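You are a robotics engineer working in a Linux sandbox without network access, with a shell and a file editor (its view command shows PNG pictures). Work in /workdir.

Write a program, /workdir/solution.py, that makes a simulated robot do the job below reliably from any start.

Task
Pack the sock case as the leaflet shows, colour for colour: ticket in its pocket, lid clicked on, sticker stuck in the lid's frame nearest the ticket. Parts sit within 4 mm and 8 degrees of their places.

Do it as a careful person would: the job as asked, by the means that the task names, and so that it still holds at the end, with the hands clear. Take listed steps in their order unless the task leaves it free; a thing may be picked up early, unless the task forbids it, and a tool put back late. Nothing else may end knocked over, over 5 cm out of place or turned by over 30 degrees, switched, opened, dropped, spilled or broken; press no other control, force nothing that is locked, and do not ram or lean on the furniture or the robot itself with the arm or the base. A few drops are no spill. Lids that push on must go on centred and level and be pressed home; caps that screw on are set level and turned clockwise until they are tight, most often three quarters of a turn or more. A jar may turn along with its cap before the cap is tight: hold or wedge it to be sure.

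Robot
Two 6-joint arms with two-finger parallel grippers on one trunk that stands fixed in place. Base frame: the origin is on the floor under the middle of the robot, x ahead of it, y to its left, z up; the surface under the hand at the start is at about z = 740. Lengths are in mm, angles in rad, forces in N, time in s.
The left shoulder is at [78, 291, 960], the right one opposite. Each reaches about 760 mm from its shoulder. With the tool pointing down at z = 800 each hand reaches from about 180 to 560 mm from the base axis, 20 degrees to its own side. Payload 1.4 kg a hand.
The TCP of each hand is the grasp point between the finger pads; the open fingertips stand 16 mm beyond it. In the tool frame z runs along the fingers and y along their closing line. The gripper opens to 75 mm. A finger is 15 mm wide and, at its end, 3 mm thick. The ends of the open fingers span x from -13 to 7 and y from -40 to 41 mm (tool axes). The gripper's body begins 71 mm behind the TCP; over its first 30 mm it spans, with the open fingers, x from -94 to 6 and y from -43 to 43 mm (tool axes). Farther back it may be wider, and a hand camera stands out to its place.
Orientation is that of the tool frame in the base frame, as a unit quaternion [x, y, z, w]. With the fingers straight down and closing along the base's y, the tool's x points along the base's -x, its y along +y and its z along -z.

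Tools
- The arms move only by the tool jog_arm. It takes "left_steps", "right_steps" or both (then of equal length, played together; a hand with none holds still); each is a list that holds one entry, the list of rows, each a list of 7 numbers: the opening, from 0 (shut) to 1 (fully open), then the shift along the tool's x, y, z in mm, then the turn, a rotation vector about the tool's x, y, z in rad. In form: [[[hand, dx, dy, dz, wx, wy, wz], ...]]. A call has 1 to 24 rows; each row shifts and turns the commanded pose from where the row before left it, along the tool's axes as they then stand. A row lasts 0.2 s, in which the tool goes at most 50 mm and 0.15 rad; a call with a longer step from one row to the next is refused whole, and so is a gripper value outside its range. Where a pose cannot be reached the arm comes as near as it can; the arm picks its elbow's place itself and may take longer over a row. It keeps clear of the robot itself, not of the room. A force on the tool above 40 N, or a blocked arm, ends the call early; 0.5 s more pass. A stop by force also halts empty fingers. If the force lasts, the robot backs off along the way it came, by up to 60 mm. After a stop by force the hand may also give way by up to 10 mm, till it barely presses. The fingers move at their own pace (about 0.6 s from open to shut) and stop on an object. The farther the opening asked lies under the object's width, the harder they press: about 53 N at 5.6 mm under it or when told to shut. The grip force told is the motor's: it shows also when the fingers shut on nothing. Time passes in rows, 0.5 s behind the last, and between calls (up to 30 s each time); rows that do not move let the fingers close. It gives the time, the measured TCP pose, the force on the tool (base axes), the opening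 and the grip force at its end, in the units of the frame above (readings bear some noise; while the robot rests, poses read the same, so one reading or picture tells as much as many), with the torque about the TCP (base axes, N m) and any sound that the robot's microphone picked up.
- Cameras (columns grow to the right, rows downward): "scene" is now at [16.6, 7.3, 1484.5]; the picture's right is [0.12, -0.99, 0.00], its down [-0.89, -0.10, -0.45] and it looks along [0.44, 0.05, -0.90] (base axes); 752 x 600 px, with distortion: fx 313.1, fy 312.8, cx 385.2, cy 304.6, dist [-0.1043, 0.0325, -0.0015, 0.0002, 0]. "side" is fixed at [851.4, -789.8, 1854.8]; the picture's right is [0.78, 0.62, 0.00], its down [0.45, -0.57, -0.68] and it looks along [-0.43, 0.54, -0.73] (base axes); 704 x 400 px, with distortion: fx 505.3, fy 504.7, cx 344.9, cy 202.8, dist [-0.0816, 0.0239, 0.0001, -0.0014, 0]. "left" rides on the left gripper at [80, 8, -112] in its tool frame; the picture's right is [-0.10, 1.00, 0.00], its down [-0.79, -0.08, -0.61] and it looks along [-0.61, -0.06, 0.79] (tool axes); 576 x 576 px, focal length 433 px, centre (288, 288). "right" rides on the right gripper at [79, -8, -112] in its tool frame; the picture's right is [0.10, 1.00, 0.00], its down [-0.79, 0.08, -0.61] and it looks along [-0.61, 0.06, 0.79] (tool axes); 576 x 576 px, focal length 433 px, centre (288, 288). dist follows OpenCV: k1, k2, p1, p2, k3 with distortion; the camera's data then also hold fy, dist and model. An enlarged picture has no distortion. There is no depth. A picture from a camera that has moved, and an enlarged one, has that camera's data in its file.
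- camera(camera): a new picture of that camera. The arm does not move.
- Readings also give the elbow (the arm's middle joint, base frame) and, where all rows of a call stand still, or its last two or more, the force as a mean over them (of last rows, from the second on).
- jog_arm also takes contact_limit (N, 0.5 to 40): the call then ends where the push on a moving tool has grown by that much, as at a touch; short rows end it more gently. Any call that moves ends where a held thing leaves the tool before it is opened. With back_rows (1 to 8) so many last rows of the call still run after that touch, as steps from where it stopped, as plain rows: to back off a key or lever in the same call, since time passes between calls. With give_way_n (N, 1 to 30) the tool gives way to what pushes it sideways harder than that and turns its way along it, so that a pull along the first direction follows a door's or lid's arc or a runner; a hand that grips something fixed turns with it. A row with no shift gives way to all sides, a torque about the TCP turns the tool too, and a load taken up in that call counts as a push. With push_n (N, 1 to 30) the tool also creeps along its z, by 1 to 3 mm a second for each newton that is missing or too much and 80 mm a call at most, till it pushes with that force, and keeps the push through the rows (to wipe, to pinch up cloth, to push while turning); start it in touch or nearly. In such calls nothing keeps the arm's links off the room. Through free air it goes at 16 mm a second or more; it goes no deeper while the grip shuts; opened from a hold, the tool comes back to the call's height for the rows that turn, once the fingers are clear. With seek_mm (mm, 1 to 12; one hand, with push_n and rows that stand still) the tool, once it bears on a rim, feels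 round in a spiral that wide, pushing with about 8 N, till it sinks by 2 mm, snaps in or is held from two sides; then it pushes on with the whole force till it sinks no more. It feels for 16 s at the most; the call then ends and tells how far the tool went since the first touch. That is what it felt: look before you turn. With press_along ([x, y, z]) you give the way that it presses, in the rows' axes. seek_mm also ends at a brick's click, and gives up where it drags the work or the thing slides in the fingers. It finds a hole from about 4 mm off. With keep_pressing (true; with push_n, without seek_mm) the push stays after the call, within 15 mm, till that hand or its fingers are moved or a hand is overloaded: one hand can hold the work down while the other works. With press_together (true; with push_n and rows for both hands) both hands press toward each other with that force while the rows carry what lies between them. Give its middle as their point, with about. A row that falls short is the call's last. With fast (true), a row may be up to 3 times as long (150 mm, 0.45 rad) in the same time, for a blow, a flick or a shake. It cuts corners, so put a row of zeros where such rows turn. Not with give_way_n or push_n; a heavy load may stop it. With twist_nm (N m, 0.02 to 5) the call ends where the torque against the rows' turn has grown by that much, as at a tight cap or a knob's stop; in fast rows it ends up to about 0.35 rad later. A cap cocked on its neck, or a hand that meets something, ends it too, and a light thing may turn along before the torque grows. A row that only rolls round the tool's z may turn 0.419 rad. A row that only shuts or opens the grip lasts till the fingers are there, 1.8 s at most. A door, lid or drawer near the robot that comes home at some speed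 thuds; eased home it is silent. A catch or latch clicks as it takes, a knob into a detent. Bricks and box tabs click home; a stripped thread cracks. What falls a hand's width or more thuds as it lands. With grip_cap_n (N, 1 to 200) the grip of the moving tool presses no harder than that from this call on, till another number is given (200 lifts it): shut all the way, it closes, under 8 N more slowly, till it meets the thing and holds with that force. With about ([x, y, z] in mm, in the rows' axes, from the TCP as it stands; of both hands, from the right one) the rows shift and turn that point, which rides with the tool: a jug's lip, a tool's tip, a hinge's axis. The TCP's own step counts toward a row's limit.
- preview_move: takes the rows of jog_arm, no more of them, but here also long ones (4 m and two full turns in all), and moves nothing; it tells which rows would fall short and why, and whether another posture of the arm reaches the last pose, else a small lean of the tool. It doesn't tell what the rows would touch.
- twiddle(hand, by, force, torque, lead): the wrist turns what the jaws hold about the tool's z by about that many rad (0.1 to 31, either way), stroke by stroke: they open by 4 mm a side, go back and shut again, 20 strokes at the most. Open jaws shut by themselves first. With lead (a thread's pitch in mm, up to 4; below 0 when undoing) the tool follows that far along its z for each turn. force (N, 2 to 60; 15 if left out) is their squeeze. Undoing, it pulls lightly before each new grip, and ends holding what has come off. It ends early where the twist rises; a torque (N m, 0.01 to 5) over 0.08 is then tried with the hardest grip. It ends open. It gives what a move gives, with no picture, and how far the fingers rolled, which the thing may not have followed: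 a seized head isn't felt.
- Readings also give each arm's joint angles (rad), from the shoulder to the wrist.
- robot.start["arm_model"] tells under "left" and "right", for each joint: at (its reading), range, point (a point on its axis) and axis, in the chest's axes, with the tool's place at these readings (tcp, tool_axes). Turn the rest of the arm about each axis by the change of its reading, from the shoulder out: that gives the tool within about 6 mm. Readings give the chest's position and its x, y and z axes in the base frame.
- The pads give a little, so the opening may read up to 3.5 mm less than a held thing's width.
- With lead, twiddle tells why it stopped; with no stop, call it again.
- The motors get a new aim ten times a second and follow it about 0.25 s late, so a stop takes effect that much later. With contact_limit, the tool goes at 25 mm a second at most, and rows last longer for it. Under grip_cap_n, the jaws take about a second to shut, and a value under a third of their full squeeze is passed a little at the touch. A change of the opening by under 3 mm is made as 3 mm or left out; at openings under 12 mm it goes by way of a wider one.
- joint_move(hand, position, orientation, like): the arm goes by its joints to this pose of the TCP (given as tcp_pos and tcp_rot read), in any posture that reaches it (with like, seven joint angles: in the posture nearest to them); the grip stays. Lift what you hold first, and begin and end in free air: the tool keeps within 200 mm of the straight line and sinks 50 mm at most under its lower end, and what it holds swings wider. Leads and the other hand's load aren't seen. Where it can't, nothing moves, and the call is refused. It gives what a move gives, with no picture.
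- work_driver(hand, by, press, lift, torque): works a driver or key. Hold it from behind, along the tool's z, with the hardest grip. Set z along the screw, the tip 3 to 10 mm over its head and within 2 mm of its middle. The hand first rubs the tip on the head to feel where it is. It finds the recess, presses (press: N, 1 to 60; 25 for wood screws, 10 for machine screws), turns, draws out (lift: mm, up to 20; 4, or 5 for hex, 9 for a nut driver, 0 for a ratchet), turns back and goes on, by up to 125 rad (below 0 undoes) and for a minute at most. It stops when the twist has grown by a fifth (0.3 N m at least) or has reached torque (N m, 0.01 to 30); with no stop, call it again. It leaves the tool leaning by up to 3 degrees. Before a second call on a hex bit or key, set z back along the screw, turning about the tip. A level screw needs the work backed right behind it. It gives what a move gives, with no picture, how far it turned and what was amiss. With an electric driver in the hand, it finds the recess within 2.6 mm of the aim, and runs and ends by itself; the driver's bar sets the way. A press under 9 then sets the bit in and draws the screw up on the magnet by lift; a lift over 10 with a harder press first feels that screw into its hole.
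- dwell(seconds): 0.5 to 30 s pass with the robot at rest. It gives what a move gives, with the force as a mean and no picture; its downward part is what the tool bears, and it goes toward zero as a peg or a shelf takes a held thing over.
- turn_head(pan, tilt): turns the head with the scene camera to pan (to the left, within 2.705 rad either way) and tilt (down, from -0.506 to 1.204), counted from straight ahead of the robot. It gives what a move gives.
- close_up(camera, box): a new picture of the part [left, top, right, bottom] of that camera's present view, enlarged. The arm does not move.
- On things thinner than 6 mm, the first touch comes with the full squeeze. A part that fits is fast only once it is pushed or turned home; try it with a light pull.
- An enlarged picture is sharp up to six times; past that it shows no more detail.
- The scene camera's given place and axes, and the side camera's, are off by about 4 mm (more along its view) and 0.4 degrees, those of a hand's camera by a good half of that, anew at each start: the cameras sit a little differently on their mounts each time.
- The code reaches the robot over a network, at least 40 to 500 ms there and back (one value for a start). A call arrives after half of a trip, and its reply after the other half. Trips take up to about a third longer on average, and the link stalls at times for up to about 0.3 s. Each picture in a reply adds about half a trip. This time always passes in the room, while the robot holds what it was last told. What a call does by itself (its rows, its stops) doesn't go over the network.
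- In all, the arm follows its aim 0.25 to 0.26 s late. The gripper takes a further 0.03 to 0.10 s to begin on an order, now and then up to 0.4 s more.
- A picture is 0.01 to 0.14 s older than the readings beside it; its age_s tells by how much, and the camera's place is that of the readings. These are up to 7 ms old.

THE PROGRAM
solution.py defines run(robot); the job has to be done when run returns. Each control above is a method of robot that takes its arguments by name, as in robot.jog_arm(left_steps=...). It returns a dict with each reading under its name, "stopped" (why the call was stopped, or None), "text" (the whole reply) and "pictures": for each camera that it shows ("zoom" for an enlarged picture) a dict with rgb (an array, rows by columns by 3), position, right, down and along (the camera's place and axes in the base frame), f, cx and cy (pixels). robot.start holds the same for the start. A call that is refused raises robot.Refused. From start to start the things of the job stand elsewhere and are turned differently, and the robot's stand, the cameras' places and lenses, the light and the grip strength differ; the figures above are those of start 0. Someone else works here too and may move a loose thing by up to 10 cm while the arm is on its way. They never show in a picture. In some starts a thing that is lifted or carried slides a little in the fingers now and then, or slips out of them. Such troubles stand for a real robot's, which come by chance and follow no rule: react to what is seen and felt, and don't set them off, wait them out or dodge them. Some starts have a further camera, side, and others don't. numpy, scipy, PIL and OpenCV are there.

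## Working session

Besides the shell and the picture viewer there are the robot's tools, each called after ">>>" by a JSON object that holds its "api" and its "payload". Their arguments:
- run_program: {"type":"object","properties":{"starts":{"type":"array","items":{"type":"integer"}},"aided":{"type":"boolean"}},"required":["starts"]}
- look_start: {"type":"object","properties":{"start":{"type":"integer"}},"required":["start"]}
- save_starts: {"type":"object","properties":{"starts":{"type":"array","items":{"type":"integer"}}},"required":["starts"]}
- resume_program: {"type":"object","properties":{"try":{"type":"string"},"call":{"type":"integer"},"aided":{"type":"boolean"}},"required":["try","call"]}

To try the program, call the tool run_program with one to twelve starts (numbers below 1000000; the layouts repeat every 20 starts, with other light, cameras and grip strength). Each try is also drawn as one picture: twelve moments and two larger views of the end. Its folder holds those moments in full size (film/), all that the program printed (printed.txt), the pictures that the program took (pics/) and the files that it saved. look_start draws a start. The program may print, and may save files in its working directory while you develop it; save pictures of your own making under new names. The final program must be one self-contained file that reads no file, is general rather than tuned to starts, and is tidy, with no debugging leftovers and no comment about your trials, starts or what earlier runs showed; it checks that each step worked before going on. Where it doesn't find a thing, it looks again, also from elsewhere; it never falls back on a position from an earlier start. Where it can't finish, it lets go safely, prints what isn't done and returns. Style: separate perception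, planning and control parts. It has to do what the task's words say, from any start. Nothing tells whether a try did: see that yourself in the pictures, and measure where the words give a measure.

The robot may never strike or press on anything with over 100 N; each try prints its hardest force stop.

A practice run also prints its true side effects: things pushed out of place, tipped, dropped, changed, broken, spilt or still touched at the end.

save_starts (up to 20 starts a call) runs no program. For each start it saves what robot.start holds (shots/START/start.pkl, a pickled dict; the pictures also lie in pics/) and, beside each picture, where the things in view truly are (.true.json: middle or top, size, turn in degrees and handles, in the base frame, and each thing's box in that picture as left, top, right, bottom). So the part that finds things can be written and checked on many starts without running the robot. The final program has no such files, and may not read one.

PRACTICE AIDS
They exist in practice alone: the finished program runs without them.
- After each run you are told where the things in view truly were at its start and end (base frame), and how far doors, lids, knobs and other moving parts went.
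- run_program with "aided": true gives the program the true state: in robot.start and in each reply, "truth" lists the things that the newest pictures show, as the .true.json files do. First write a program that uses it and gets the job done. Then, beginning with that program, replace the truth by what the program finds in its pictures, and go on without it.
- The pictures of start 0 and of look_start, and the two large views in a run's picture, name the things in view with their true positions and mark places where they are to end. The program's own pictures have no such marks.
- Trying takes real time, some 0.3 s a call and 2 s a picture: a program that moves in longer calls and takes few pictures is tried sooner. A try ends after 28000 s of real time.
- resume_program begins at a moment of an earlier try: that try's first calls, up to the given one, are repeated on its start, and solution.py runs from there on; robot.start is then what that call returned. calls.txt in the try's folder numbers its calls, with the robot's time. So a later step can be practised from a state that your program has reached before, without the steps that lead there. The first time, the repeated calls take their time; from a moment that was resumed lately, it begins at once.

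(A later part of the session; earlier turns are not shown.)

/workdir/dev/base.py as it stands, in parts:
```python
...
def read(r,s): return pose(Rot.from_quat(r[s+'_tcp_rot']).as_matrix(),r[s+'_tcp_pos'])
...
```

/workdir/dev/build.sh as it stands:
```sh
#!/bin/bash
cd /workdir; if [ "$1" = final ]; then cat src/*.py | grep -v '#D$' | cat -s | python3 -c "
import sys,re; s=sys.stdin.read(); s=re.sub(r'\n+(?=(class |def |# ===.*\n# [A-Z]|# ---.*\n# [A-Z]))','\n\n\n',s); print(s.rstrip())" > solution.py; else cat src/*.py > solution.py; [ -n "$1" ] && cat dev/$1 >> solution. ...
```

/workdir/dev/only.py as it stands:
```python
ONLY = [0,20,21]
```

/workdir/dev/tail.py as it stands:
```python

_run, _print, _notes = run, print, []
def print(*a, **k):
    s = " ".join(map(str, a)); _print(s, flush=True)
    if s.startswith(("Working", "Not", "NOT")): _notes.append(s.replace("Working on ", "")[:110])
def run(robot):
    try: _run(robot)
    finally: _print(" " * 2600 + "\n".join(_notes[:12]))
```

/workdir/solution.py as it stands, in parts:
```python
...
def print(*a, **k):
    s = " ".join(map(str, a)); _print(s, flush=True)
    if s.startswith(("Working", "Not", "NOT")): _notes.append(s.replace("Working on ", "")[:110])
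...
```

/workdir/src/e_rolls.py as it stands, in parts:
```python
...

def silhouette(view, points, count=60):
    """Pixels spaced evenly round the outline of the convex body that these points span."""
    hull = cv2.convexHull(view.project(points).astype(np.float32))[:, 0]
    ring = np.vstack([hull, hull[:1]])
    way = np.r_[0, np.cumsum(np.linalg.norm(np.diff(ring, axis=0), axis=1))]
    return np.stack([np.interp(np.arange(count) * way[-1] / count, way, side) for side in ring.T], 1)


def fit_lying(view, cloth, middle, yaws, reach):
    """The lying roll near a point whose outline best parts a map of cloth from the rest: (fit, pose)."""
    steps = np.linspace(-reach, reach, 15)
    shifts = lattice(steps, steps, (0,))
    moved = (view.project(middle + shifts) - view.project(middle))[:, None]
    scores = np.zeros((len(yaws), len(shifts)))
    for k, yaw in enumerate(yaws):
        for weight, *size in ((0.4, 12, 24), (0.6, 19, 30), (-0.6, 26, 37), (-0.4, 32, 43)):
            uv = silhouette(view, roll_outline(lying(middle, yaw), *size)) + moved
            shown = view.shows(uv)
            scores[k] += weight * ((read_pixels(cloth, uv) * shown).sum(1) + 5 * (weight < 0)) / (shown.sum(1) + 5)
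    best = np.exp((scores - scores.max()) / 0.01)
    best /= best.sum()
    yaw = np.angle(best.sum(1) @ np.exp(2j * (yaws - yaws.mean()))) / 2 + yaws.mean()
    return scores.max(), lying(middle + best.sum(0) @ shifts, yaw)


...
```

>>> {"api": "run_program", "payload": {"starts": [0,1,2,4,11,15], "aided": true}}

```text
start 0: the program crashed; ended at 16 s after 6 calls; force stops 0; side effects: none; picture: runs/029_start0/film.png
truly, at the start (base frame, mm): long divider middle [346.0, -310.0, 774.0], turned -90.0 degrees; long divider middle [321.0, -310.0, 774.0], turned -90.0 degrees; short divider middle [296.0, -310.0, 774.0], turned -90.0 degrees; short divider middle [271.0, -310.0, 774.0], turned -90.0 degrees; short divider middle [246.0, -310.0, 774.0], turned -90.0 degrees; pink ticket middle [221.0, -310.0, 786.0], turned -90.0 degrees; teal rolled face cloth middle [297.0, 288.0, 782.0], turned -4.0 degrees; white rolled face cloth middle [447.0, 164.0, 782.0], turned -164.0 degrees; white rolled face cloth middle [499.0, 368.0, 782.0], turned 179.0 degrees; teal rolled face cloth middle [321.0, 367.0, 782.0], turned -179.0 degrees; red sock roll middle [415.0, 246.0, 782.0], turned 98.0 degrees; yellow sock roll middle [540.0, 285.0, 782.0], turned 10.0 degrees; red sock roll middle [415.0, 410.0, 782.0], turned -168.0 degrees; yellow sock roll middle [415.0, 328.0, 782.0], turned -121.0 degrees; black sock roll middle [258.0, 81.0, 782.0], turned 27.0 degrees; black sock roll middle [302.0, 176.0, 782.0], turned -7.0 degrees
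truly, at the end (base frame, mm): long divider middle [346.0, -310.0, 774.0], turned -90.0 degrees; long divider middle [321.0, -310.0, 774.0], turned -90.0 degrees; short divider middle [296.0, -310.0, 774.0], turned -90.0 degrees; short divider middle [271.0, -310.0, 774.0], turned -90.0 degrees; short divider middle [246.0, -310.0, 774.0], turned -90.0 degrees; pink ticket middle [221.0, -310.0, 786.0], turned -90.0 degrees; teal rolled face cloth middle [297.0, 288.0, 782.0], turned -4.0 degrees; white rolled face cloth middle [447.0, 164.0, 782.0], turned -164.0 degrees; white rolled face cloth middle [499.0, 368.0, 782.0], turned 179.0 degrees; teal rolled face cloth middle [321.0, 367.0, 782.0], turned -179.0 degrees; red sock roll middle [415.0, 246.0, 782.0], turned 98.0 degrees; yellow sock roll middle [540.0, 285.0, 782.0], turned 10.0 degrees; red sock roll middle [415.0, 410.0, 782.0], turned -168.0 degrees; yellow sock roll middle [415.0, 328.0, 782.0], turned -121.0 degrees; black sock roll middle [258.0, 81.0, 782.0], turned 27.0 degrees; black sock roll middle [302.0, 176.0, 782.0], turned -7.0 degrees
                                                                                                                                                                                                                                                                                                                                                                                                                                                                                                                                                                                                                                                                                                                                                                                                                                                                                                                                                                                       
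Traceback (most recent call last):
  File "solution.py", line 2303, in run
    try: _run(robot)
         ~~~~^^^^^^^
  File "solution.py", line 2282, in run
    if not perform(bench, step):
           ~~~~~~~^^^^^^^^^^^^^
  File "solution.py", line 2256, in perform
    load = step.take()
  File "solution.py", line 1687, in take
    bench.find_case()
    ~~~~~~~~~~~~~~~^^
  File "solution.py", line 1500, in find_case
    seen = self.find("case", CASE, self.case, level(480, 0, MAT), (112, 125), (0.72, 0.45), doubt=doubt)
  File "solution.py", line 1486, in find
    for find in finds():
                ~~~~~^^
  File "solution.py", line 1477, in finds
    for x in search(view, mark or shape, region, root, draws=40000, first=9, keep=3):
             ~~~~~~^^^^^^^^^^^^^^^^^^^^^^^^^^^^^^^^^^^^^^^^^^^^^^^^^^^^^^^^^^^^^^^^^
  File "solution.py", line 352, in search
    edges = shape.seen_from(view, T0)
  File "solution.py", line 287, in seen_from
    return self.edges(apply(inverse(T), view.eye))
           ~~~~~~~~~~^^^^^^^^^^^^^^^^^^^^^^^^^^^^^
  File "solution.py", line 445, in case_edges
    outline = side_edge(axis, sign, *silhouette(axis, sign, eye, layers), 1)
                                     ~~~~~~~~~~^^^^^^^^^^^^^^^^^^^^^^^^^
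TypeError: silhouette() takes from 2 to 3 positional arguments but 4 were given

start 1: the program crashed; ended at 15 s after 6 calls; force stops 0; side effects: none; picture: runs/029_start1/film.png
truly, at the start (base frame, mm): long divider middle [446.0, -210.0, 774.0], turned -90.0 degrees; long divider middle [421.0, -210.0, 774.0], turned -90.0 degrees; short divider middle [396.0, -210.0, 774.0], turned -90.0 degrees; short divider middle [371.0, -210.0, 774.0], turned -90.0 degrees; short divider middle [346.0, -210.0, 774.0], turned -90.0 degrees; pink ticket middle [321.0, -210.0, 786.0], turned -90.0 degrees; teal rolled face cloth middle [402.0, 335.0, 782.0], turned -88.0 degrees; white rolled face cloth middle [623.0, 337.0, 782.0], turned -26.0 degrees; white rolled face cloth middle [610.0, 510.0, 782.0], turned 4.0 degrees; teal rolled face cloth middle [371.0, 425.0, 782.0], turned -115.0 degrees; red sock roll middle [341.0, 313.0, 782.0], turned -3.0 degrees; yellow sock roll middle [575.0, 430.0, 782.0], turned -89.0 degrees; red sock roll middle [493.0, 519.0, 782.0], turned -7.0 degrees; yellow sock roll middle [505.0, 369.0, 782.0], turned 73.0 degrees; black sock roll middle [610.0, 264.0, 782.0], turned -74.0 degrees; black sock roll middle [397.0, 236.0, 782.0], turned -100.0 degrees
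truly, at the end (base frame, mm): long divider middle [446.0, -210.0, 774.0], turned -90.0 degrees; long divider middle [421.0, -210.0, 774.0], turned -90.0 degrees; short divider middle [396.0, -210.0, 774.0], turned -90.0 degrees; short divider middle [371.0, -210.0, 774.0], turned -90.0 degrees; short divider middle [346.0, -210.0, 774.0], turned -90.0 degrees; pink ticket middle [321.0, -210.0, 786.0], turned -90.0 degrees; teal rolled face cloth middle [402.0, 335.0, 782.0], turned -88.0 degrees; white rolled face cloth middle [623.0, 337.0, 782.0], turned -26.0 degrees; white rolled face cloth middle [610.0, 510.0, 782.0], turned 4.0 degrees; teal rolled face cloth middle [371.0, 425.0, 782.0], turned -115.0 degrees; red sock roll middle [341.0, 313.0, 782.0], turned -3.0 degrees; yellow sock roll middle [575.0, 430.0, 782.0], turned -89.0 degrees; red sock roll middle [493.0, 519.0, 782.0], turned -7.0 degrees; yellow sock roll middle [505.0, 369.0, 782.0], turned 73.0 degrees; black sock roll middle [610.0, 264.0, 782.0], turned -74.0 degrees; black sock roll middle [397.0, 236.0, 782.0], turned -100.0 degrees
                                                                                                                                                                                                                                                                                                                                                                                                                                                                                                                                                                                                                                                                                                                                                                                                                                                                                                                                                                                       
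Traceback (most recent call last):
  File "solution.py", line 2303, in run
    try: _run(robot)
         ~~~~^^^^^^^
  File "solution.py", line 2282, in run
    if not perform(bench, step):
           ~~~~~~~^^^^^^^^^^^^^
  File "solution.py", line 2256, in perform
    load = step.take()
  File "solution.py", line 1687, in take
    bench.find_case()
    ~~~~~~~~~~~~~~~^^
  File "solution.py", line 1500, in find_case
    seen = self.find("case", CASE, self.case, level(480, 0, MAT), (112, 125), (0.72, 0.45), doubt=doubt)
  File "solution.py", line 1486, in find
    for find in finds():
                ~~~~~^^
  File "solution.py", line 1477, in finds
    for x in search(view, mark or shape, region, root, draws=40000, first=9, keep=3):
             ~~~~~~^^^^^^^^^^^^^^^^^^^^^^^^^^^^^^^^^^^^^^^^^^^^^^^^^^^^^^^^^^^^^^^^^
  File "solution.py", line 352, in search
    edges = shape.seen_from(view, T0)
  File "solution.py", line 287, in seen_from
    return self.edges(apply(inverse(T), view.eye))
           ~~~~~~~~~~^^^^^^^^^^^^^^^^^^^^^^^^^^^^^
  File "solution.py", line 445, in case_edges
    outline = side_edge(axis, sign, *silhouette(axis, sign, eye, layers), 1)
                                     ~~~~~~~~~~^^^^^^^^^^^^^^^^^^^^^^^^^
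TypeError: silhouette() takes from 2 to 3 positional arguments but 4 were given

start 2: the program crashed; ended at 12 s after 5 calls; force stops 0; side effects: none; picture: runs/029_start2/film.png
truly, at the start (base frame, mm): long divider middle [346.0, -410.0, 774.0], turned -90.0 degrees; long divider middle [321.0, -410.0, 774.0], turned -90.0 degrees; short divider middle [296.0, -410.0, 774.0], turned -90.0 degrees; short divider middle [271.0, -410.0, 774.0], turned -90.0 degrees; short divider middle [246.0, -410.0, 774.0], turned -90.0 degrees; pink ticket middle [221.0, -410.0, 786.0], turned -90.0 degrees; teal rolled face cloth middle [242.0, 66.0, 782.0], turned -14.0 degrees; white rolled face cloth middle [550.0, 169.0, 782.0], turned 164.0 degrees; white rolled face cloth middle [538.0, 313.0, 782.0], turned -82.0 degrees; teal rolled face cloth middle [258.0, 192.0, 782.0], turned 178.0 degrees; red sock roll middle [271.0, -3.0, 782.0], turned 92.0 degrees; yellow sock roll middle [492.0, 238.0, 782.0], turned -78.0 degrees; red sock roll middle [443.0, 317.0, 782.0], turned -113.0 degrees; yellow sock roll middle [415.0, 228.0, 782.0], turned -121.0 degrees; black sock roll middle [510.0, 64.0, 782.0], turned -74.0 degrees; black sock roll middle [338.0, 132.0, 782.0], turned 162.0 degrees
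truly, at the end (base frame, mm): long divider middle [346.0, -410.0, 774.0], turned -90.0 degrees; long divider middle [321.0, -410.0, 774.0], turned -90.0 degrees; short divider middle [296.0, -410.0, 774.0], turned -90.0 degrees; short divider middle [271.0, -410.0, 774.0], turned -90.0 degrees; short divider middle [246.0, -410.0, 774.0], turned -90.0 degrees; pink ticket middle [221.0, -410.0, 786.0], turned -90.0 degrees; teal rolled face cloth middle [242.0, 66.0, 782.0], turned -14.0 degrees; white rolled face cloth middle [550.0, 169.0, 782.0], turned 164.0 degrees; white rolled face cloth middle [538.0, 313.0, 782.0], turned -82.0 degrees; teal rolled face cloth middle [258.0, 192.0, 782.0], turned 178.0 degrees; red sock roll middle [271.0, -3.0, 782.0], turned 92.0 degrees; yellow sock roll middle [492.0, 238.0, 782.0], turned -78.0 degrees; red sock roll middle [443.0, 317.0, 782.0], turned -113.0 degrees; yellow sock roll middle [415.0, 228.0, 782.0], turned -121.0 degrees; black sock roll middle [510.0, 64.0, 782.0], turned -74.0 degrees; black sock roll middle [338.0, 132.0, 782.0], turned 162.0 degrees
                                                                                                                                                                                                                                                                                                                                                                                                                                                                                                                                                                                                                                                                                                                                                                                                                                                                                                                                                                                       
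Traceback (most recent call last):
  File "solution.py", line 2303, in run
    try: _run(robot)
         ~~~~^^^^^^^
  File "solution.py", line 2282, in run
    if not perform(bench, step):
           ~~~~~~~^^^^^^^^^^^^^
  File "solution.py", line 2256, in perform
    load = step.take()
  File "solution.py", line 1687, in take
    bench.find_case()
    ~~~~~~~~~~~~~~~^^
  File "solution.py", line 1500, in find_case
    seen = self.find("case", CASE, self.case, level(480, 0, MAT), (112, 125), (0.72, 0.45), doubt=doubt)
  File "solution.py", line 1486, in find
    for find in finds():
                ~~~~~^^
  File "solution.py", line 1477, in finds
    for x in search(view, mark or shape, region, root, draws=40000, first=9, keep=3):
             ~~~~~~^^^^^^^^^^^^^^^^^^^^^^^^^^^^^^^^^^^^^^^^^^^^^^^^^^^^^^^^^^^^^^^^^
  File "solution.py", line 352, in search
    edges = shape.seen_from(view, T0)
  File "solution.py", line 287, in seen_from
    return self.edges(apply(inverse(T), view.eye))
           ~~~~~~~~~~^^^^^^^^^^^^^^^^^^^^^^^^^^^^^
  File "solution.py", line 445, in case_edges
    outline = side_edge(axis, sign, *silhouette(axis, sign, eye, layers), 1)
                                     ~~~~~~~~~~^^^^^^^^^^^^^^^^^^^^^^^^^
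TypeError: silhouette() takes from 2 to 3 positional arguments but 4 were given

start 4: the program crashed; ended at 15 s after 6 calls; force stops 0; side effects: none; picture: runs/029_start4/film.png
truly, at the start (base frame, mm): long divider middle [346.0, -260.0, 774.0], turned -90.0 degrees; long divider middle [321.0, -260.0, 774.0], turned -90.0 degrees; short divider middle [296.0, -260.0, 774.0], turned -90.0 degrees; short divider middle [271.0, -260.0, 774.0], turned -90.0 degrees; short divider middle [246.0, -260.0, 774.0], turned -90.0 degrees; pink ticket middle [221.0, -260.0, 786.0], turned -90.0 degrees; teal rolled face cloth middle [341.0, 275.0, 782.0], turned -176.0 degrees; white rolled face cloth middle [463.0, 470.0, 782.0], turned 145.0 degrees; white rolled face cloth middle [535.0, 458.0, 782.0], turned -4.0 degrees; teal rolled face cloth middle [284.0, 364.0, 782.0], turned -159.0 degrees; red sock roll middle [415.0, 296.0, 782.0], turned 98.0 degrees; yellow sock roll middle [256.0, 278.0, 782.0], turned -78.0 degrees; red sock roll middle [362.0, 462.0, 782.0], turned 52.0 degrees; yellow sock roll middle [429.0, 368.0, 782.0], turned -179.0 degrees; black sock roll middle [510.0, 214.0, 782.0], turned -74.0 degrees; black sock roll middle [284.0, 163.0, 782.0], turned 60.0 degrees
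truly, at the end (base frame, mm): long divider middle [346.0, -260.0, 774.0], turned -90.0 degrees; long divider middle [321.0, -260.0, 774.0], turned -90.0 degrees; short divider middle [296.0, -260.0, 774.0], turned -90.0 degrees; short divider middle [271.0, -260.0, 774.0], turned -90.0 degrees; short divider middle [246.0, -260.0, 774.0], turned -90.0 degrees; pink ticket middle [221.0, -260.0, 786.0], turned -90.0 degrees; teal rolled face cloth middle [341.0, 275.0, 782.0], turned -176.0 degrees; white rolled face cloth middle [463.0, 470.0, 782.0], turned 145.0 degrees; white rolled face cloth middle [535.0, 458.0, 782.0], turned -4.0 degrees; teal rolled face cloth middle [284.0, 364.0, 782.0], turned -159.0 degrees; red sock roll middle [415.0, 296.0, 782.0], turned 98.0 degrees; yellow sock roll middle [256.0, 278.0, 782.0], turned -78.0 degrees; red sock roll middle [362.0, 462.0, 782.0], turned 52.0 degrees; yellow sock roll middle [429.0, 368.0, 782.0], turned -179.0 degrees; black sock roll middle [510.0, 214.0, 782.0], turned -74.0 degrees; black sock roll middle [284.0, 163.0, 782.0], turned 60.0 degrees
                                                                                                                                                                                                                                                                                                                                                                                                                                                                                                                                                                                                                                                                                                                                                                                                                                                                                                                                                                                       
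Traceback (most recent call last):
  File "solution.py", line 2303, in run
    try: _run(robot)
         ~~~~^^^^^^^
  File "solution.py", line 2282, in run
    if not perform(bench, step):
           ~~~~~~~^^^^^^^^^^^^^
  File "solution.py", line 2256, in perform
    load = step.take()
  File "solution.py", line 1687, in take
    bench.find_case()
    ~~~~~~~~~~~~~~~^^
  File "solution.py", line 1500, in find_case
    seen = self.find("case", CASE, self.case, level(480, 0, MAT), (112, 125), (0.72, 0.45), doubt=doubt)
  File "solution.py", line 1486, in find
    for find in finds():
                ~~~~~^^
  File "solution.py", line 1477, in finds
    for x in search(view, mark or shape, region, root, draws=40000, first=9, keep=3):
             ~~~~~~^^^^^^^^^^^^^^^^^^^^^^^^^^^^^^^^^^^^^^^^^^^^^^^^^^^^^^^^^^^^^^^^^
  File "solution.py", line 352, in search
    edges = shape.seen_from(view, T0)
  File "solution.py", line 287, in seen_from
    return self.edges(apply(inverse(T), view.eye))
           ~~~~~~~~~~^^^^^^^^^^^^^^^^^^^^^^^^^^^^^
  File "solution.py", line 445, in case_edges
    outline = side_edge(axis, sign, *silhouette(axis, sign, eye, layers), 1)
                                     ~~~~~~~~~~^^^^^^^^^^^^^^^^^^^^^^^^^
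TypeError: silhouette() takes from 2 to 3 positional arguments but 4 were given

start 11: the program crashed; ended at 13 s after 6 calls; force stops 0; side effects: none; picture: runs/029_start11/film.png
truly, at the start (base frame, mm): long divider middle [296.0, -210.0, 774.0], turned -90.0 degrees; long divider middle [271.0, -210.0, 774.0], turned -90.0 degrees; short divider middle [246.0, -210.0, 774.0], turned -90.0 degrees; short divider middle [221.0, -210.0, 774.0], turned -90.0 degrees; short divider middle [196.0, -210.0, 774.0], turned -90.0 degrees; teal rolled face cloth middle [193.0, 313.0, 782.0], turned 155.0 degrees; white rolled face cloth middle [253.0, 195.0, 782.0], turned -2.0 degrees; white rolled face cloth middle [469.0, 528.0, 782.0], turned 94.0 degrees; teal rolled face cloth middle [270.0, 428.0, 782.0], turned 51.0 degrees; red sock roll middle [365.0, 346.0, 782.0], turned 98.0 degrees; yellow sock roll middle [460.0, 428.0, 782.0], turned 145.0 degrees; red sock roll middle [365.0, 510.0, 782.0], turned -168.0 degrees; yellow sock roll middle [365.0, 428.0, 782.0], turned -121.0 degrees; black sock roll middle [512.0, 262.0, 782.0], turned -163.0 degrees; black sock roll middle [352.0, 262.0, 782.0], turned -33.0 degrees; blue sock roll middle [482.0, 340.0, 782.0], turned -53.0 degrees
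truly, at the end (base frame, mm): long divider middle [296.0, -210.0, 774.0], turned -90.0 degrees; long divider middle [271.0, -210.0, 774.0], turned -90.0 degrees; short divider middle [246.0, -210.0, 774.0], turned -90.0 degrees; short divider middle [221.0, -210.0, 774.0], turned -90.0 degrees; short divider middle [196.0, -210.0, 774.0], turned -90.0 degrees; teal rolled face cloth middle [193.0, 313.0, 782.0], turned 155.0 degrees; white rolled face cloth middle [253.0, 195.0, 782.0], turned -2.0 degrees; white rolled face cloth middle [469.0, 528.0, 782.0], turned 94.0 degrees; teal rolled face cloth middle [270.0, 428.0, 782.0], turned 51.0 degrees; red sock roll middle [365.0, 346.0, 782.0], turned 98.0 degrees; yellow sock roll middle [460.0, 428.0, 782.0], turned 145.0 degrees; red sock roll middle [365.0, 510.0, 782.0], turned -168.0 degrees; yellow sock roll middle [365.0, 428.0, 782.0], turned -121.0 degrees; black sock roll middle [512.0, 262.0, 782.0], turned -163.0 degrees; black sock roll middle [352.0, 262.0, 782.0], turned -33.0 degrees; blue sock roll middle [482.0, 340.0, 782.0], turned -53.0 degrees
                                                                                                                                                                                                                                                                                                                                                                                                                                                                                                                                                                                                                                                                                                                                                                                                                                                                                                                                                                                       
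Traceback (most recent call last):
  File "solution.py", line 2303, in run
    try: _run(robot)
         ~~~~^^^^^^^
  File "solution.py", line 2282, in run
    if not perform(bench, step):
           ~~~~~~~^^^^^^^^^^^^^
  File "solution.py", line 2256, in perform
    load = step.take()
  File "solution.py", line 1687, in take
    bench.find_case()
    ~~~~~~~~~~~~~~~^^
  File "solution.py", line 1500, in find_case
    seen = self.find("case", CASE, self.case, level(480, 0, MAT), (112, 125), (0.72, 0.45), doubt=doubt)
  File "solution.py", line 1486, in find
    for find in finds():
                ~~~~~^^
  File "solution.py", line 1477, in finds
    for x in search(view, mark or shape, region, root, draws=40000, first=9, keep=3):
             ~~~~~~^^^^^^^^^^^^^^^^^^^^^^^^^^^^^^^^^^^^^^^^^^^^^^^^^^^^^^^^^^^^^^^^^
  File "solution.py", line 352, in search
    edges = shape.seen_from(view, T0)
  File "solution.py", line 287, in seen_from
    return self.edges(apply(inverse(T), view.eye))
           ~~~~~~~~~~^^^^^^^^^^^^^^^^^^^^^^^^^^^^^
  File "solution.py", line 445, in case_edges
    outline = side_edge(axis, sign, *silhouette(axis, sign, eye, layers), 1)
                                     ~~~~~~~~~~^^^^^^^^^^^^^^^^^^^^^^^^^
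TypeError: silhouette() takes from 2 to 3 positional arguments but 4 were given

start 15: the program crashed; ended at 15 s after 6 calls; force stops 0; side effects: none; picture: runs/029_start15/film.png
truly, at the start (base frame, mm): long divider middle [296.0, -410.0, 774.0], turned -90.0 degrees; long divider middle [271.0, -410.0, 774.0], turned -90.0 degrees; short divider middle [246.0, -410.0, 774.0], turned -90.0 degrees; short divider middle [221.0, -410.0, 774.0], turned -90.0 degrees; short divider middle [196.0, -410.0, 774.0], turned -90.0 degrees; pink ticket middle [171.0, -410.0, 786.0], turned -90.0 degrees; teal rolled face cloth middle [296.0, 139.0, 782.0], turned -92.0 degrees; white rolled face cloth middle [369.0, 56.0, 782.0], turned -176.0 degrees; white rolled face cloth middle [460.0, 282.0, 782.0], turned 73.0 degrees; teal rolled face cloth middle [211.0, 220.0, 782.0], turned 63.0 degrees; red sock roll middle [472.0, 70.0, 782.0], turned -6.0 degrees; yellow sock roll middle [288.0, 235.0, 782.0], turned 78.0 degrees; red sock roll middle [365.0, 310.0, 782.0], turned -168.0 degrees; yellow sock roll middle [261.0, 318.0, 782.0], turned 40.0 degrees; black sock roll middle [453.0, 199.0, 782.0], turned 109.0 degrees; black sock roll middle [220.0, -19.0, 782.0], turned 102.0 degrees
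truly, at the end (base frame, mm): long divider middle [296.0, -410.0, 774.0], turned -90.0 degrees; long divider middle [271.0, -410.0, 774.0], turned -90.0 degrees; short divider middle [246.0, -410.0, 774.0], turned -90.0 degrees; short divider middle [221.0, -410.0, 774.0], turned -90.0 degrees; short divider middle [196.0, -410.0, 774.0], turned -90.0 degrees; pink ticket middle [171.0, -410.0, 786.0], turned -90.0 degrees; teal rolled face cloth middle [296.0, 139.0, 782.0], turned -92.0 degrees; white rolled face cloth middle [369.0, 56.0, 782.0], turned -176.0 degrees; white rolled face cloth middle [460.0, 282.0, 782.0], turned 73.0 degrees; teal rolled face cloth middle [211.0, 220.0, 782.0], turned 63.0 degrees; red sock roll middle [472.0, 70.0, 782.0], turned -6.0 degrees; yellow sock roll middle [288.0, 235.0, 782.0], turned 78.0 degrees; red sock roll middle [365.0, 310.0, 782.0], turned -168.0 degrees; yellow sock roll middle [261.0, 318.0, 782.0], turned 40.0 degrees; black sock roll middle [453.0, 199.0, 782.0], turned 109.0 degrees; black sock roll middle [220.0, -19.0, 782.0], turned 102.0 degrees
                                                                                                                                                                                                                                                                                                                                                                                                                                                                                                                                                                                                                                                                                                                                                                                                                                                                                                                                                                                       
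Traceback (most recent call last):
  File "solution.py", line 2303, in run
    try: _run(robot)
         ~~~~^^^^^^^
  File "solution.py", line 2282, in run
    if not perform(bench, step):
           ~~~~~~~^^^^^^^^^^^^^
  File "solution.py", line 2256, in perform
    load = step.take()
  File "solution.py", line 1687, in take
    bench.find_case()
    ~~~~~~~~~~~~~~~^^
  File "solution.py", line 1500, in find_case
    seen = self.find("case", CASE, self.case, level(480, 0, MAT), (112, 125), (0.72, 0.45), doubt=doubt)
  File "solution.py", line 1486, in find
    for find in finds():
                ~~~~~^^
  File "solution.py", line 1477, in finds
    for x in search(view, mark or shape, region, root, draws=40000, first=9, keep=3):
             ~~~~~~^^^^^^^^^^^^^^^^^^^^^^^^^^^^^^^^^^^^^^^^^^^^^^^^^^^^^^^^^^^^^^^^^
  File "solution.py", line 352, in search
    edges = shape.seen_from(view, T0)
  File "solution.py", line 287, in seen_from
    return self.edges(apply(inverse(T), view.eye))
           ~~~~~~~~~~^^^^^^^^^^^^^^^^^^^^^^^^^^^^^
  File "solution.py", line 445, in case_edges
    outline = side_edge(axis, sign, *silhouette(axis, sign, eye, layers), 1)
                                     ~~~~~~~~~~^^^^^^^^^^^^^^^^^^^^^^^^^
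TypeError: silhouette() takes from 2 to 3 positional arguments but 4 were given
```

```bash
cd /workdir; sed -i 's/def silhouette(view, points, count=60)/def hull_pixels(view, points, count=60)/; s/uv = silhouette(view, roll_outline/uv = hull_pixels(view, roll_outline/' src/e_rolls.py
cat > dev/check.py <<'E'
import ast,collections,builtins,sys,symtable
s=open('/workdir/solution.py').read(); t=ast.parse(s)
names=[]
for n in t.body:
    if isinstance(n,(ast.FunctionDef,ast.ClassDef)): names.append(n.name)
    elif isinstance(n,ast.Assign):
        for g in n.targets: names+=[x.id for x in ast.walk(g) if isinstance(x,ast.Name)]
    elif isinstance(n,(ast.Import,ast.ImportFrom)): names+=[(a.asname or a.name) for a in n.names]
d=[k for k,v in collections.Counter(names).items() if v>1 and k not in('ONLY','run')]
if d: print('DUPLICATES',d)
def walk(tab):
    for sym in tab.get_symbols():
        if sym.is_global() and sym.is_referenced() and sym.get_name() not in names and not hasattr(builtins,sym.get_name()): print('UNDEFINED',sym.get_name(),tab.get_name())
    for c in tab.get_children(): walk(c)
walk(symtable.symtable(s,'s','exec'))
if len(sys.argv)>1:
    used=collections.Counter([x.id for x in ast.walk(t) if isinstance(x,ast.Name) and isinstance(x.ctx,ast.Load)]+[x.attr for x in ast.walk(t) if isinstance(x,ast.Attribute)])
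    meths=[m.name for n in t.body if isinstance(n,ast.ClassDef) for m in n.body if isinstance(m,ast.FunctionDef)]
    print('unused',[n for n in names+meths if not used[n] and not n.startswith('__')])
E
echo 'python3 /workdir/dev/check.py' >> dev/build.sh; dev/build.sh only.py; python3 dev/check.py 1
```

```text
UNDEFINED x top
UNDEFINED axis top
UNDEFINED sign top
UNDEFINED z top
UNDEFINED y top
UNDEFINED x top
UNDEFINED axis top
UNDEFINED sign top
UNDEFINED z top
UNDEFINED y top
unused ['find_lying', 'top_evidence', 'upright']
```

>>> {"api": "run_program", "payload": {"starts": [0,1,2,4,11,15], "aided": true}}

```text
start 0: the program ran to its end; ended at 412 s after 178 calls; force stops 0; side effects: none; picture: runs/030_start0/film.png
truly, at the start (base frame, mm): long divider middle [346.0, -310.0, 774.0], turned -90.0 degrees; long divider middle [321.0, -310.0, 774.0], turned -90.0 degrees; short divider middle [296.0, -310.0, 774.0], turned -90.0 degrees; short divider middle [271.0, -310.0, 774.0], turned -90.0 degrees; short divider middle [246.0, -310.0, 774.0], turned -90.0 degrees; pink ticket middle [221.0, -310.0, 786.0], turned -90.0 degrees; teal rolled face cloth middle [297.0, 288.0, 782.0], turned -4.0 degrees; white rolled face cloth middle [447.0, 164.0, 782.0], turned -164.0 degrees; white rolled face cloth middle [499.0, 368.0, 782.0], turned 179.0 degrees; teal rolled face cloth middle [321.0, 367.0, 782.0], turned -179.0 degrees; red sock roll middle [415.0, 246.0, 782.0], turned 98.0 degrees; yellow sock roll middle [540.0, 285.0, 782.0], turned 10.0 degrees; red sock roll middle [415.0, 410.0, 782.0], turned -168.0 degrees; yellow sock roll middle [415.0, 328.0, 782.0], turned -121.0 degrees; black sock roll middle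 [258.0, 81.0, 782.0], turned 27.0 degrees; black sock roll middle [302.0, 176.0, 782.0], turned -7.0 degrees
truly, at the end (base frame, mm): long divider middle [346.0, -310.0, 774.0], turned -90.0 degrees; long divider middle [321.0, -310.0, 774.0], turned -90.0 degrees; short divider middle [296.0, -310.0, 774.0], turned -90.0 degrees; short divider middle [271.0, -310.0, 774.0], turned -90.0 degrees; short divider middle [246.0, -310.0, 774.0], turned -90.0 degrees; pink ticket middle [221.0, -310.0, 786.0], turned -90.0 degrees; teal rolled face cloth middle [297.0, 288.0, 782.0], turned -4.0 degrees; white rolled face cloth middle [447.0, 164.0, 782.0], turned -164.0 degrees; white rolled face cloth middle [499.0, 368.0, 782.0], turned 179.0 degrees; teal rolled face cloth middle [321.0, 367.0, 782.0], turned -179.0 degrees; red sock roll middle [415.0, 246.0, 782.0], turned 98.0 degrees; yellow sock roll middle [540.0, 285.0, 782.0], turned 10.0 degrees; red sock roll middle [415.0, 410.0, 782.0], turned -168.0 degrees; yellow sock roll middle [415.0, 328.0, 782.0], turned -121.0 degrees; black sock roll middle [258.0, 81.0, 782.0], turned 27.0 degrees; black sock roll middle [302.0, 176.0, 782.0], turned -7.0 degrees
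                                                                                                                                                                                                                                                                                                                                                                                                                                                                                                                                                                                                                                                                                                                                                                                                                                                                                                                                                                                                                                                                                                                                                                                                                                                                                                                                                                                                                                                                                                                                                                                                                                                                                                                                                                                                                                                                                                                                                                                                                                                                                                                                                                                                                                                                                                                                                                                                                                                                                                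                                                the lid clicked on: the lid rests on the case's rim

start 1: the program ran to its end; ended at 417 s after 182 calls; force stops 0; side effects: none; picture: runs/030_start1/film.png
truly, at the start (base frame, mm): long divider middle [446.0, -210.0, 774.0], turned -90.0 degrees; long divider middle [421.0, -210.0, 774.0], turned -90.0 degrees; short divider middle [396.0, -210.0, 774.0], turned -90.0 degrees; short divider middle [371.0, -210.0, 774.0], turned -90.0 degrees; short divider middle [346.0, -210.0, 774.0], turned -90.0 degrees; pink ticket middle [321.0, -210.0, 786.0], turned -90.0 degrees; teal rolled face cloth middle [402.0, 335.0, 782.0], turned -88.0 degrees; white rolled face cloth middle [623.0, 337.0, 782.0], turned -26.0 degrees; white rolled face cloth middle [610.0, 510.0, 782.0], turned 4.0 degrees; teal rolled face cloth middle [371.0, 425.0, 782.0], turned -115.0 degrees; red sock roll middle [341.0, 313.0, 782.0], turned -3.0 degrees; yellow sock roll middle [575.0, 430.0, 782.0], turned -89.0 degrees; red sock roll middle [493.0, 519.0, 782.0], turned -7.0 degrees; yellow sock roll middle [505.0, 369.0, 782.0], turned 73.0 degrees; black sock roll middle [610.0, 264.0, 782.0], turned -74.0 degrees; black sock roll middle [397.0, 236.0, 782.0], turned -100.0 degrees
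truly, at the end (base frame, mm): long divider middle [446.0, -210.0, 774.0], turned -90.0 degrees; long divider middle [421.0, -210.0, 774.0], turned -90.0 degrees; short divider middle [396.0, -210.0, 774.0], turned -90.0 degrees; short divider middle [371.0, -210.0, 774.0], turned -90.0 degrees; short divider middle [346.0, -210.0, 774.0], turned -90.0 degrees; pink ticket middle [321.0, -210.0, 786.0], turned -90.0 degrees; teal rolled face cloth middle [402.0, 335.0, 782.0], turned -88.0 degrees; white rolled face cloth middle [623.0, 337.0, 782.0], turned -26.0 degrees; white rolled face cloth middle [610.0, 510.0, 782.0], turned 4.0 degrees; teal rolled face cloth middle [371.0, 425.0, 782.0], turned -115.0 degrees; red sock roll middle [341.0, 313.0, 782.0], turned -3.0 degrees; yellow sock roll middle [575.0, 430.0, 782.0], turned -89.0 degrees; red sock roll middle [493.0, 519.0, 782.0], turned -7.0 degrees; yellow sock roll middle [505.0, 369.0, 782.0], turned 73.0 degrees; black sock roll middle [610.0, 264.0, 782.0], turned -74.0 degrees; black sock roll middle [397.0, 236.0, 782.0], turned -100.0 degrees

start 2: the program ran to its end; ended at 288 s after 146 calls; force stops 0; side effects: none; picture: runs/030_start2/film.png
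truly, at the start (base frame, mm): long divider middle [346.0, -410.0, 774.0], turned -90.0 degrees; long divider middle [321.0, -410.0, 774.0], turned -90.0 degrees; short divider middle [296.0, -410.0, 774.0], turned -90.0 degrees; short divider middle [271.0, -410.0, 774.0], turned -90.0 degrees; short divider middle [246.0, -410.0, 774.0], turned -90.0 degrees; pink ticket middle [221.0, -410.0, 786.0], turned -90.0 degrees; teal rolled face cloth middle [242.0, 66.0, 782.0], turned -14.0 degrees; white rolled face cloth middle [550.0, 169.0, 782.0], turned 164.0 degrees; white rolled face cloth middle [538.0, 313.0, 782.0], turned -82.0 degrees; teal rolled face cloth middle [258.0, 192.0, 782.0], turned 178.0 degrees; red sock roll middle [271.0, -3.0, 782.0], turned 92.0 degrees; yellow sock roll middle [492.0, 238.0, 782.0], turned -78.0 degrees; red sock roll middle [443.0, 317.0, 782.0], turned -113.0 degrees; yellow sock roll middle [415.0, 228.0, 782.0], turned -121.0 degrees; black sock roll middle [510.0, 64.0, 782.0], turned -74.0 degrees; black sock roll middle [338.0, 132.0, 782.0], turned 162.0 degrees
truly, at the end (base frame, mm): long divider middle [346.0, -410.0, 774.0], turned -90.0 degrees; long divider middle [321.0, -410.0, 774.0], turned -90.0 degrees; short divider middle [296.0, -410.0, 774.0], turned -90.0 degrees; short divider middle [271.0, -410.0, 774.0], turned -90.0 degrees; short divider middle [246.0, -410.0, 774.0], turned -90.0 degrees; pink ticket middle [221.0, -410.0, 786.0], turned -90.0 degrees; teal rolled face cloth middle [242.0, 66.0, 782.0], turned -14.0 degrees; white rolled face cloth middle [550.0, 169.0, 782.0], turned 164.0 degrees; white rolled face cloth middle [538.0, 313.0, 782.0], turned -82.0 degrees;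 teal rolled face cloth middle [258.0, 192.0, 782.0], turned 178.0 degrees; red sock roll middle [271.0, -3.0, 782.0], turned 92.0 degrees; yellow sock roll middle [492.0, 238.0, 782.0], turned -78.0 degrees; red sock roll middle [443.0, 317.0, 782.0], turned -113.0 degrees; yellow sock roll middle [415.0, 228.0, 782.0], turned -121.0 degrees; black sock roll middle [510.0, 64.0, 782.0], turned -74.0 degrees; black sock roll middle [338.0, 132.0, 782.0], turned 162.0 degrees

start 4: the program ran to its end; ended at 382 s after 173 calls; force stops 0; side effects: none; picture: runs/030_start4/film.png
truly, at the start (base frame, mm): long divider middle [346.0, -260.0, 774.0], turned -90.0 degrees; long divider middle [321.0, -260.0, 774.0], turned -90.0 degrees; short divider middle [296.0, -260.0, 774.0], turned -90.0 degrees; short divider middle [271.0, -260.0, 774.0], turned -90.0 degrees; short divider middle [246.0, -260.0, 774.0], turned -90.0 degrees; pink ticket middle [221.0, -260.0, 786.0], turned -90.0 degrees; teal rolled face cloth middle [341.0, 275.0, 782.0], turned -176.0 degrees; white rolled face cloth middle [463.0, 470.0, 782.0], turned 145.0 degrees; white rolled face cloth middle [535.0, 458.0, 782.0], turned -4.0 degrees; teal rolled face cloth middle [284.0, 364.0, 782.0], turned -159.0 degrees; red sock roll middle [415.0, 296.0, 782.0], turned 98.0 degrees; yellow sock roll middle [256.0, 278.0, 782.0], turned -78.0 degrees; red sock roll middle [362.0, 462.0, 782.0], turned 52.0 degrees; yellow sock roll middle [429.0, 368.0, 782.0], turned -179.0 degrees; black sock roll middle [510.0, 214.0, 782.0], turned -74.0 degrees; black sock roll middle [284.0, 163.0, 782.0], turned 60.0 degrees
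truly, at the end (base frame, mm): long divider middle [346.0, -260.0, 774.0], turned -90.0 degrees; long divider middle [321.0, -260.0, 774.0], turned -90.0 degrees; short divider middle [296.0, -260.0, 774.0], turned -90.0 degrees; short divider middle [271.0, -260.0, 774.0], turned -90.0 degrees; short divider middle [246.0, -260.0, 774.0], turned -90.0 degrees; pink ticket middle [221.0, -260.0, 786.0], turned -90.0 degrees; teal rolled face cloth middle [341.0, 275.0, 782.0], turned -176.0 degrees; white rolled face cloth middle [463.0, 470.0, 782.0], turned 145.0 degrees; white rolled face cloth middle [535.0, 458.0, 782.0], turned -4.0 degrees; teal rolled face cloth middle [284.0, 364.0, 782.0], turned -159.0 degrees; red sock roll middle [415.0, 296.0, 782.0], turned 98.0 degrees; yellow sock roll middle [256.0, 278.0, 782.0], turned -78.0 degrees; red sock roll middle [362.0, 462.0, 782.0], turned 52.0 degrees; yellow sock roll middle [429.0, 368.0, 782.0], turned -179.0 degrees; black sock roll middle [510.0, 214.0, 782.0], turned -74.0 degrees; black sock roll middle [284.0, 163.0, 782.0], turned 60.0 degrees

start 11: the program ran to its end; ended at 371 s after 198 calls; force stops 0; side effects: none; picture: runs/030_start11/film.png
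truly, at the start (base frame, mm): long divider middle [296.0, -210.0, 774.0], turned -90.0 degrees; long divider middle [271.0, -210.0, 774.0], turned -90.0 degrees; short divider middle [246.0, -210.0, 774.0], turned -90.0 degrees; short divider middle [221.0, -210.0, 774.0], turned -90.0 degrees; short divider middle [196.0, -210.0, 774.0], turned -90.0 degrees; teal rolled face cloth middle [193.0, 313.0, 782.0], turned 155.0 degrees; white rolled face cloth middle [253.0, 195.0, 782.0], turned -2.0 degrees; white rolled face cloth middle [469.0, 528.0, 782.0], turned 94.0 degrees; teal rolled face cloth middle [270.0, 428.0, 782.0], turned 51.0 degrees; red sock roll middle [365.0, 346.0, 782.0], turned 98.0 degrees; yellow sock roll middle [460.0, 428.0, 782.0], turned 145.0 degrees; red sock roll middle [365.0, 510.0, 782.0], turned -168.0 degrees; yellow sock roll middle [365.0, 428.0, 782.0], turned -121.0 degrees; black sock roll middle [512.0, 262.0, 782.0], turned -163.0 degrees; black sock roll middle [352.0, 262.0, 782.0], turned -33.0 degrees; blue sock roll middle [482.0, 340.0, 782.0], turned -53.0 degrees
truly, at the end (base frame, mm): long divider middle [332.0, -209.0, 774.0], turned -89.0 degrees; long divider middle [307.0, -210.0, 774.0], turned -89.0 degrees; short divider middle [282.0, -210.0, 774.0], turned -89.0 degrees; short divider middle [257.0, -210.0, 774.0], turned -89.0 degrees; short divider middle [232.0, -210.0, 774.0], turned -89.0 degrees; pink ticket middle [207.0, -211.0, 786.0], turned -89.0 degrees; teal rolled face cloth middle [193.0, 313.0, 782.0], turned 155.0 degrees; white rolled face cloth middle [253.0, 195.0, 782.0], turned -2.0 degrees; white rolled face cloth middle [469.0, 528.0, 782.0], turned 94.0 degrees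; teal rolled face cloth middle [270.0, 428.0, 782.0], turned 51.0 degrees; red sock roll middle [365.0, 346.0, 782.0], turned 98.0 degrees; yellow sock roll middle [460.0, 428.0, 782.0], turned 145.0 degrees; red sock roll middle [365.0, 510.0, 782.0], turned -168.0 degrees; yellow sock roll middle [365.0, 428.0, 782.0], turned -121.0 degrees; black sock roll middle [512.0, 262.0, 782.0], turned -163.0 degrees; black sock roll middle [352.0, 262.0, 782.0], turned -33.0 degrees

start 15: the program ran to its end; ended at 452 s after 198 calls; force stops 0; side effects: none; picture: runs/030_start15/film.png
truly, at the start (base frame, mm): long divider middle [296.0, -410.0, 774.0], turned -90.0 degrees; long divider middle [271.0, -410.0, 774.0], turned -90.0 degrees; short divider middle [246.0, -410.0, 774.0], turned -90.0 degrees; short divider middle [221.0, -410.0, 774.0], turned -90.0 degrees; short divider middle [196.0, -410.0, 774.0], turned -90.0 degrees; pink ticket middle [171.0, -410.0, 786.0], turned -90.0 degrees; teal rolled face cloth middle [296.0, 139.0, 782.0], turned -92.0 degrees; white rolled face cloth middle [369.0, 56.0, 782.0], turned -176.0 degrees; white rolled face cloth middle [460.0, 282.0, 782.0], turned 73.0 degrees; teal rolled face cloth middle [211.0, 220.0, 782.0], turned 63.0 degrees; red sock roll middle [472.0, 70.0, 782.0], turned -6.0 degrees; yellow sock roll middle [288.0, 235.0, 782.0], turned 78.0 degrees; red sock roll middle [365.0, 310.0, 782.0], turned -168.0 degrees; yellow sock roll middle [261.0, 318.0, 782.0], turned 40.0 degrees; black sock roll middle [453.0, 199.0, 782.0], turned 109.0 degrees; black sock roll middle [220.0, -19.0, 782.0], turned 102.0 degrees
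truly, at the end (base frame, mm): long divider middle [334.0, -412.0, 774.0], turned -89.0 degrees; long divider middle [310.0, -412.0, 774.0], turned -90.0 degrees; short divider middle [284.0, -412.0, 774.0], turned -89.0 degrees; short divider middle [259.0, -413.0, 774.0], turned -89.0 degrees; short divider middle [234.0, -413.0, 774.0], turned -89.0 degrees; pink ticket middle [209.0, -413.0, 786.0], turned -90.0 degrees; teal rolled face cloth middle [296.0, 139.0, 782.0], turned -91.0 degrees; white rolled face cloth middle [369.0, 56.0, 782.0], turned -176.0 degrees; white rolled face cloth middle [460.0, 282.0, 782.0], turned 73.0 degrees; teal rolled face cloth middle [211.0, 220.0, 782.0], turned 64.0 degrees; red sock roll middle [472.0, 70.0, 782.0], turned -6.0 degrees; yellow sock roll middle [288.0, 235.0, 782.0], turned 78.0 degrees; red sock roll middle [365.0, 310.0, 782.0], turned -168.0 degrees; yellow sock roll middle [261.0, 318.0, 782.0], turned 40.0 degrees; black sock roll middle [453.0, 199.0, 782.0], turned 109.0 degrees; black sock roll middle [220.0, -19.0, 782.0], turned 102.0 degrees
                                                                                                                                                                                                                                                                                                                                                                                                                                                                                                                                                                                                                                                                                                                                                                                                                                                                                                                                                                                                                                                                                                                                                                                                                                                                                                                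                                                                                                                                                                                                                                                                                                                                                                                                                                                                                                                                                                                                                                                                                                                                                                                                                                                                                                                                                                                                                                                                                                                                                                                                                                the lid clicked on: the lid rests on the case's rim
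```

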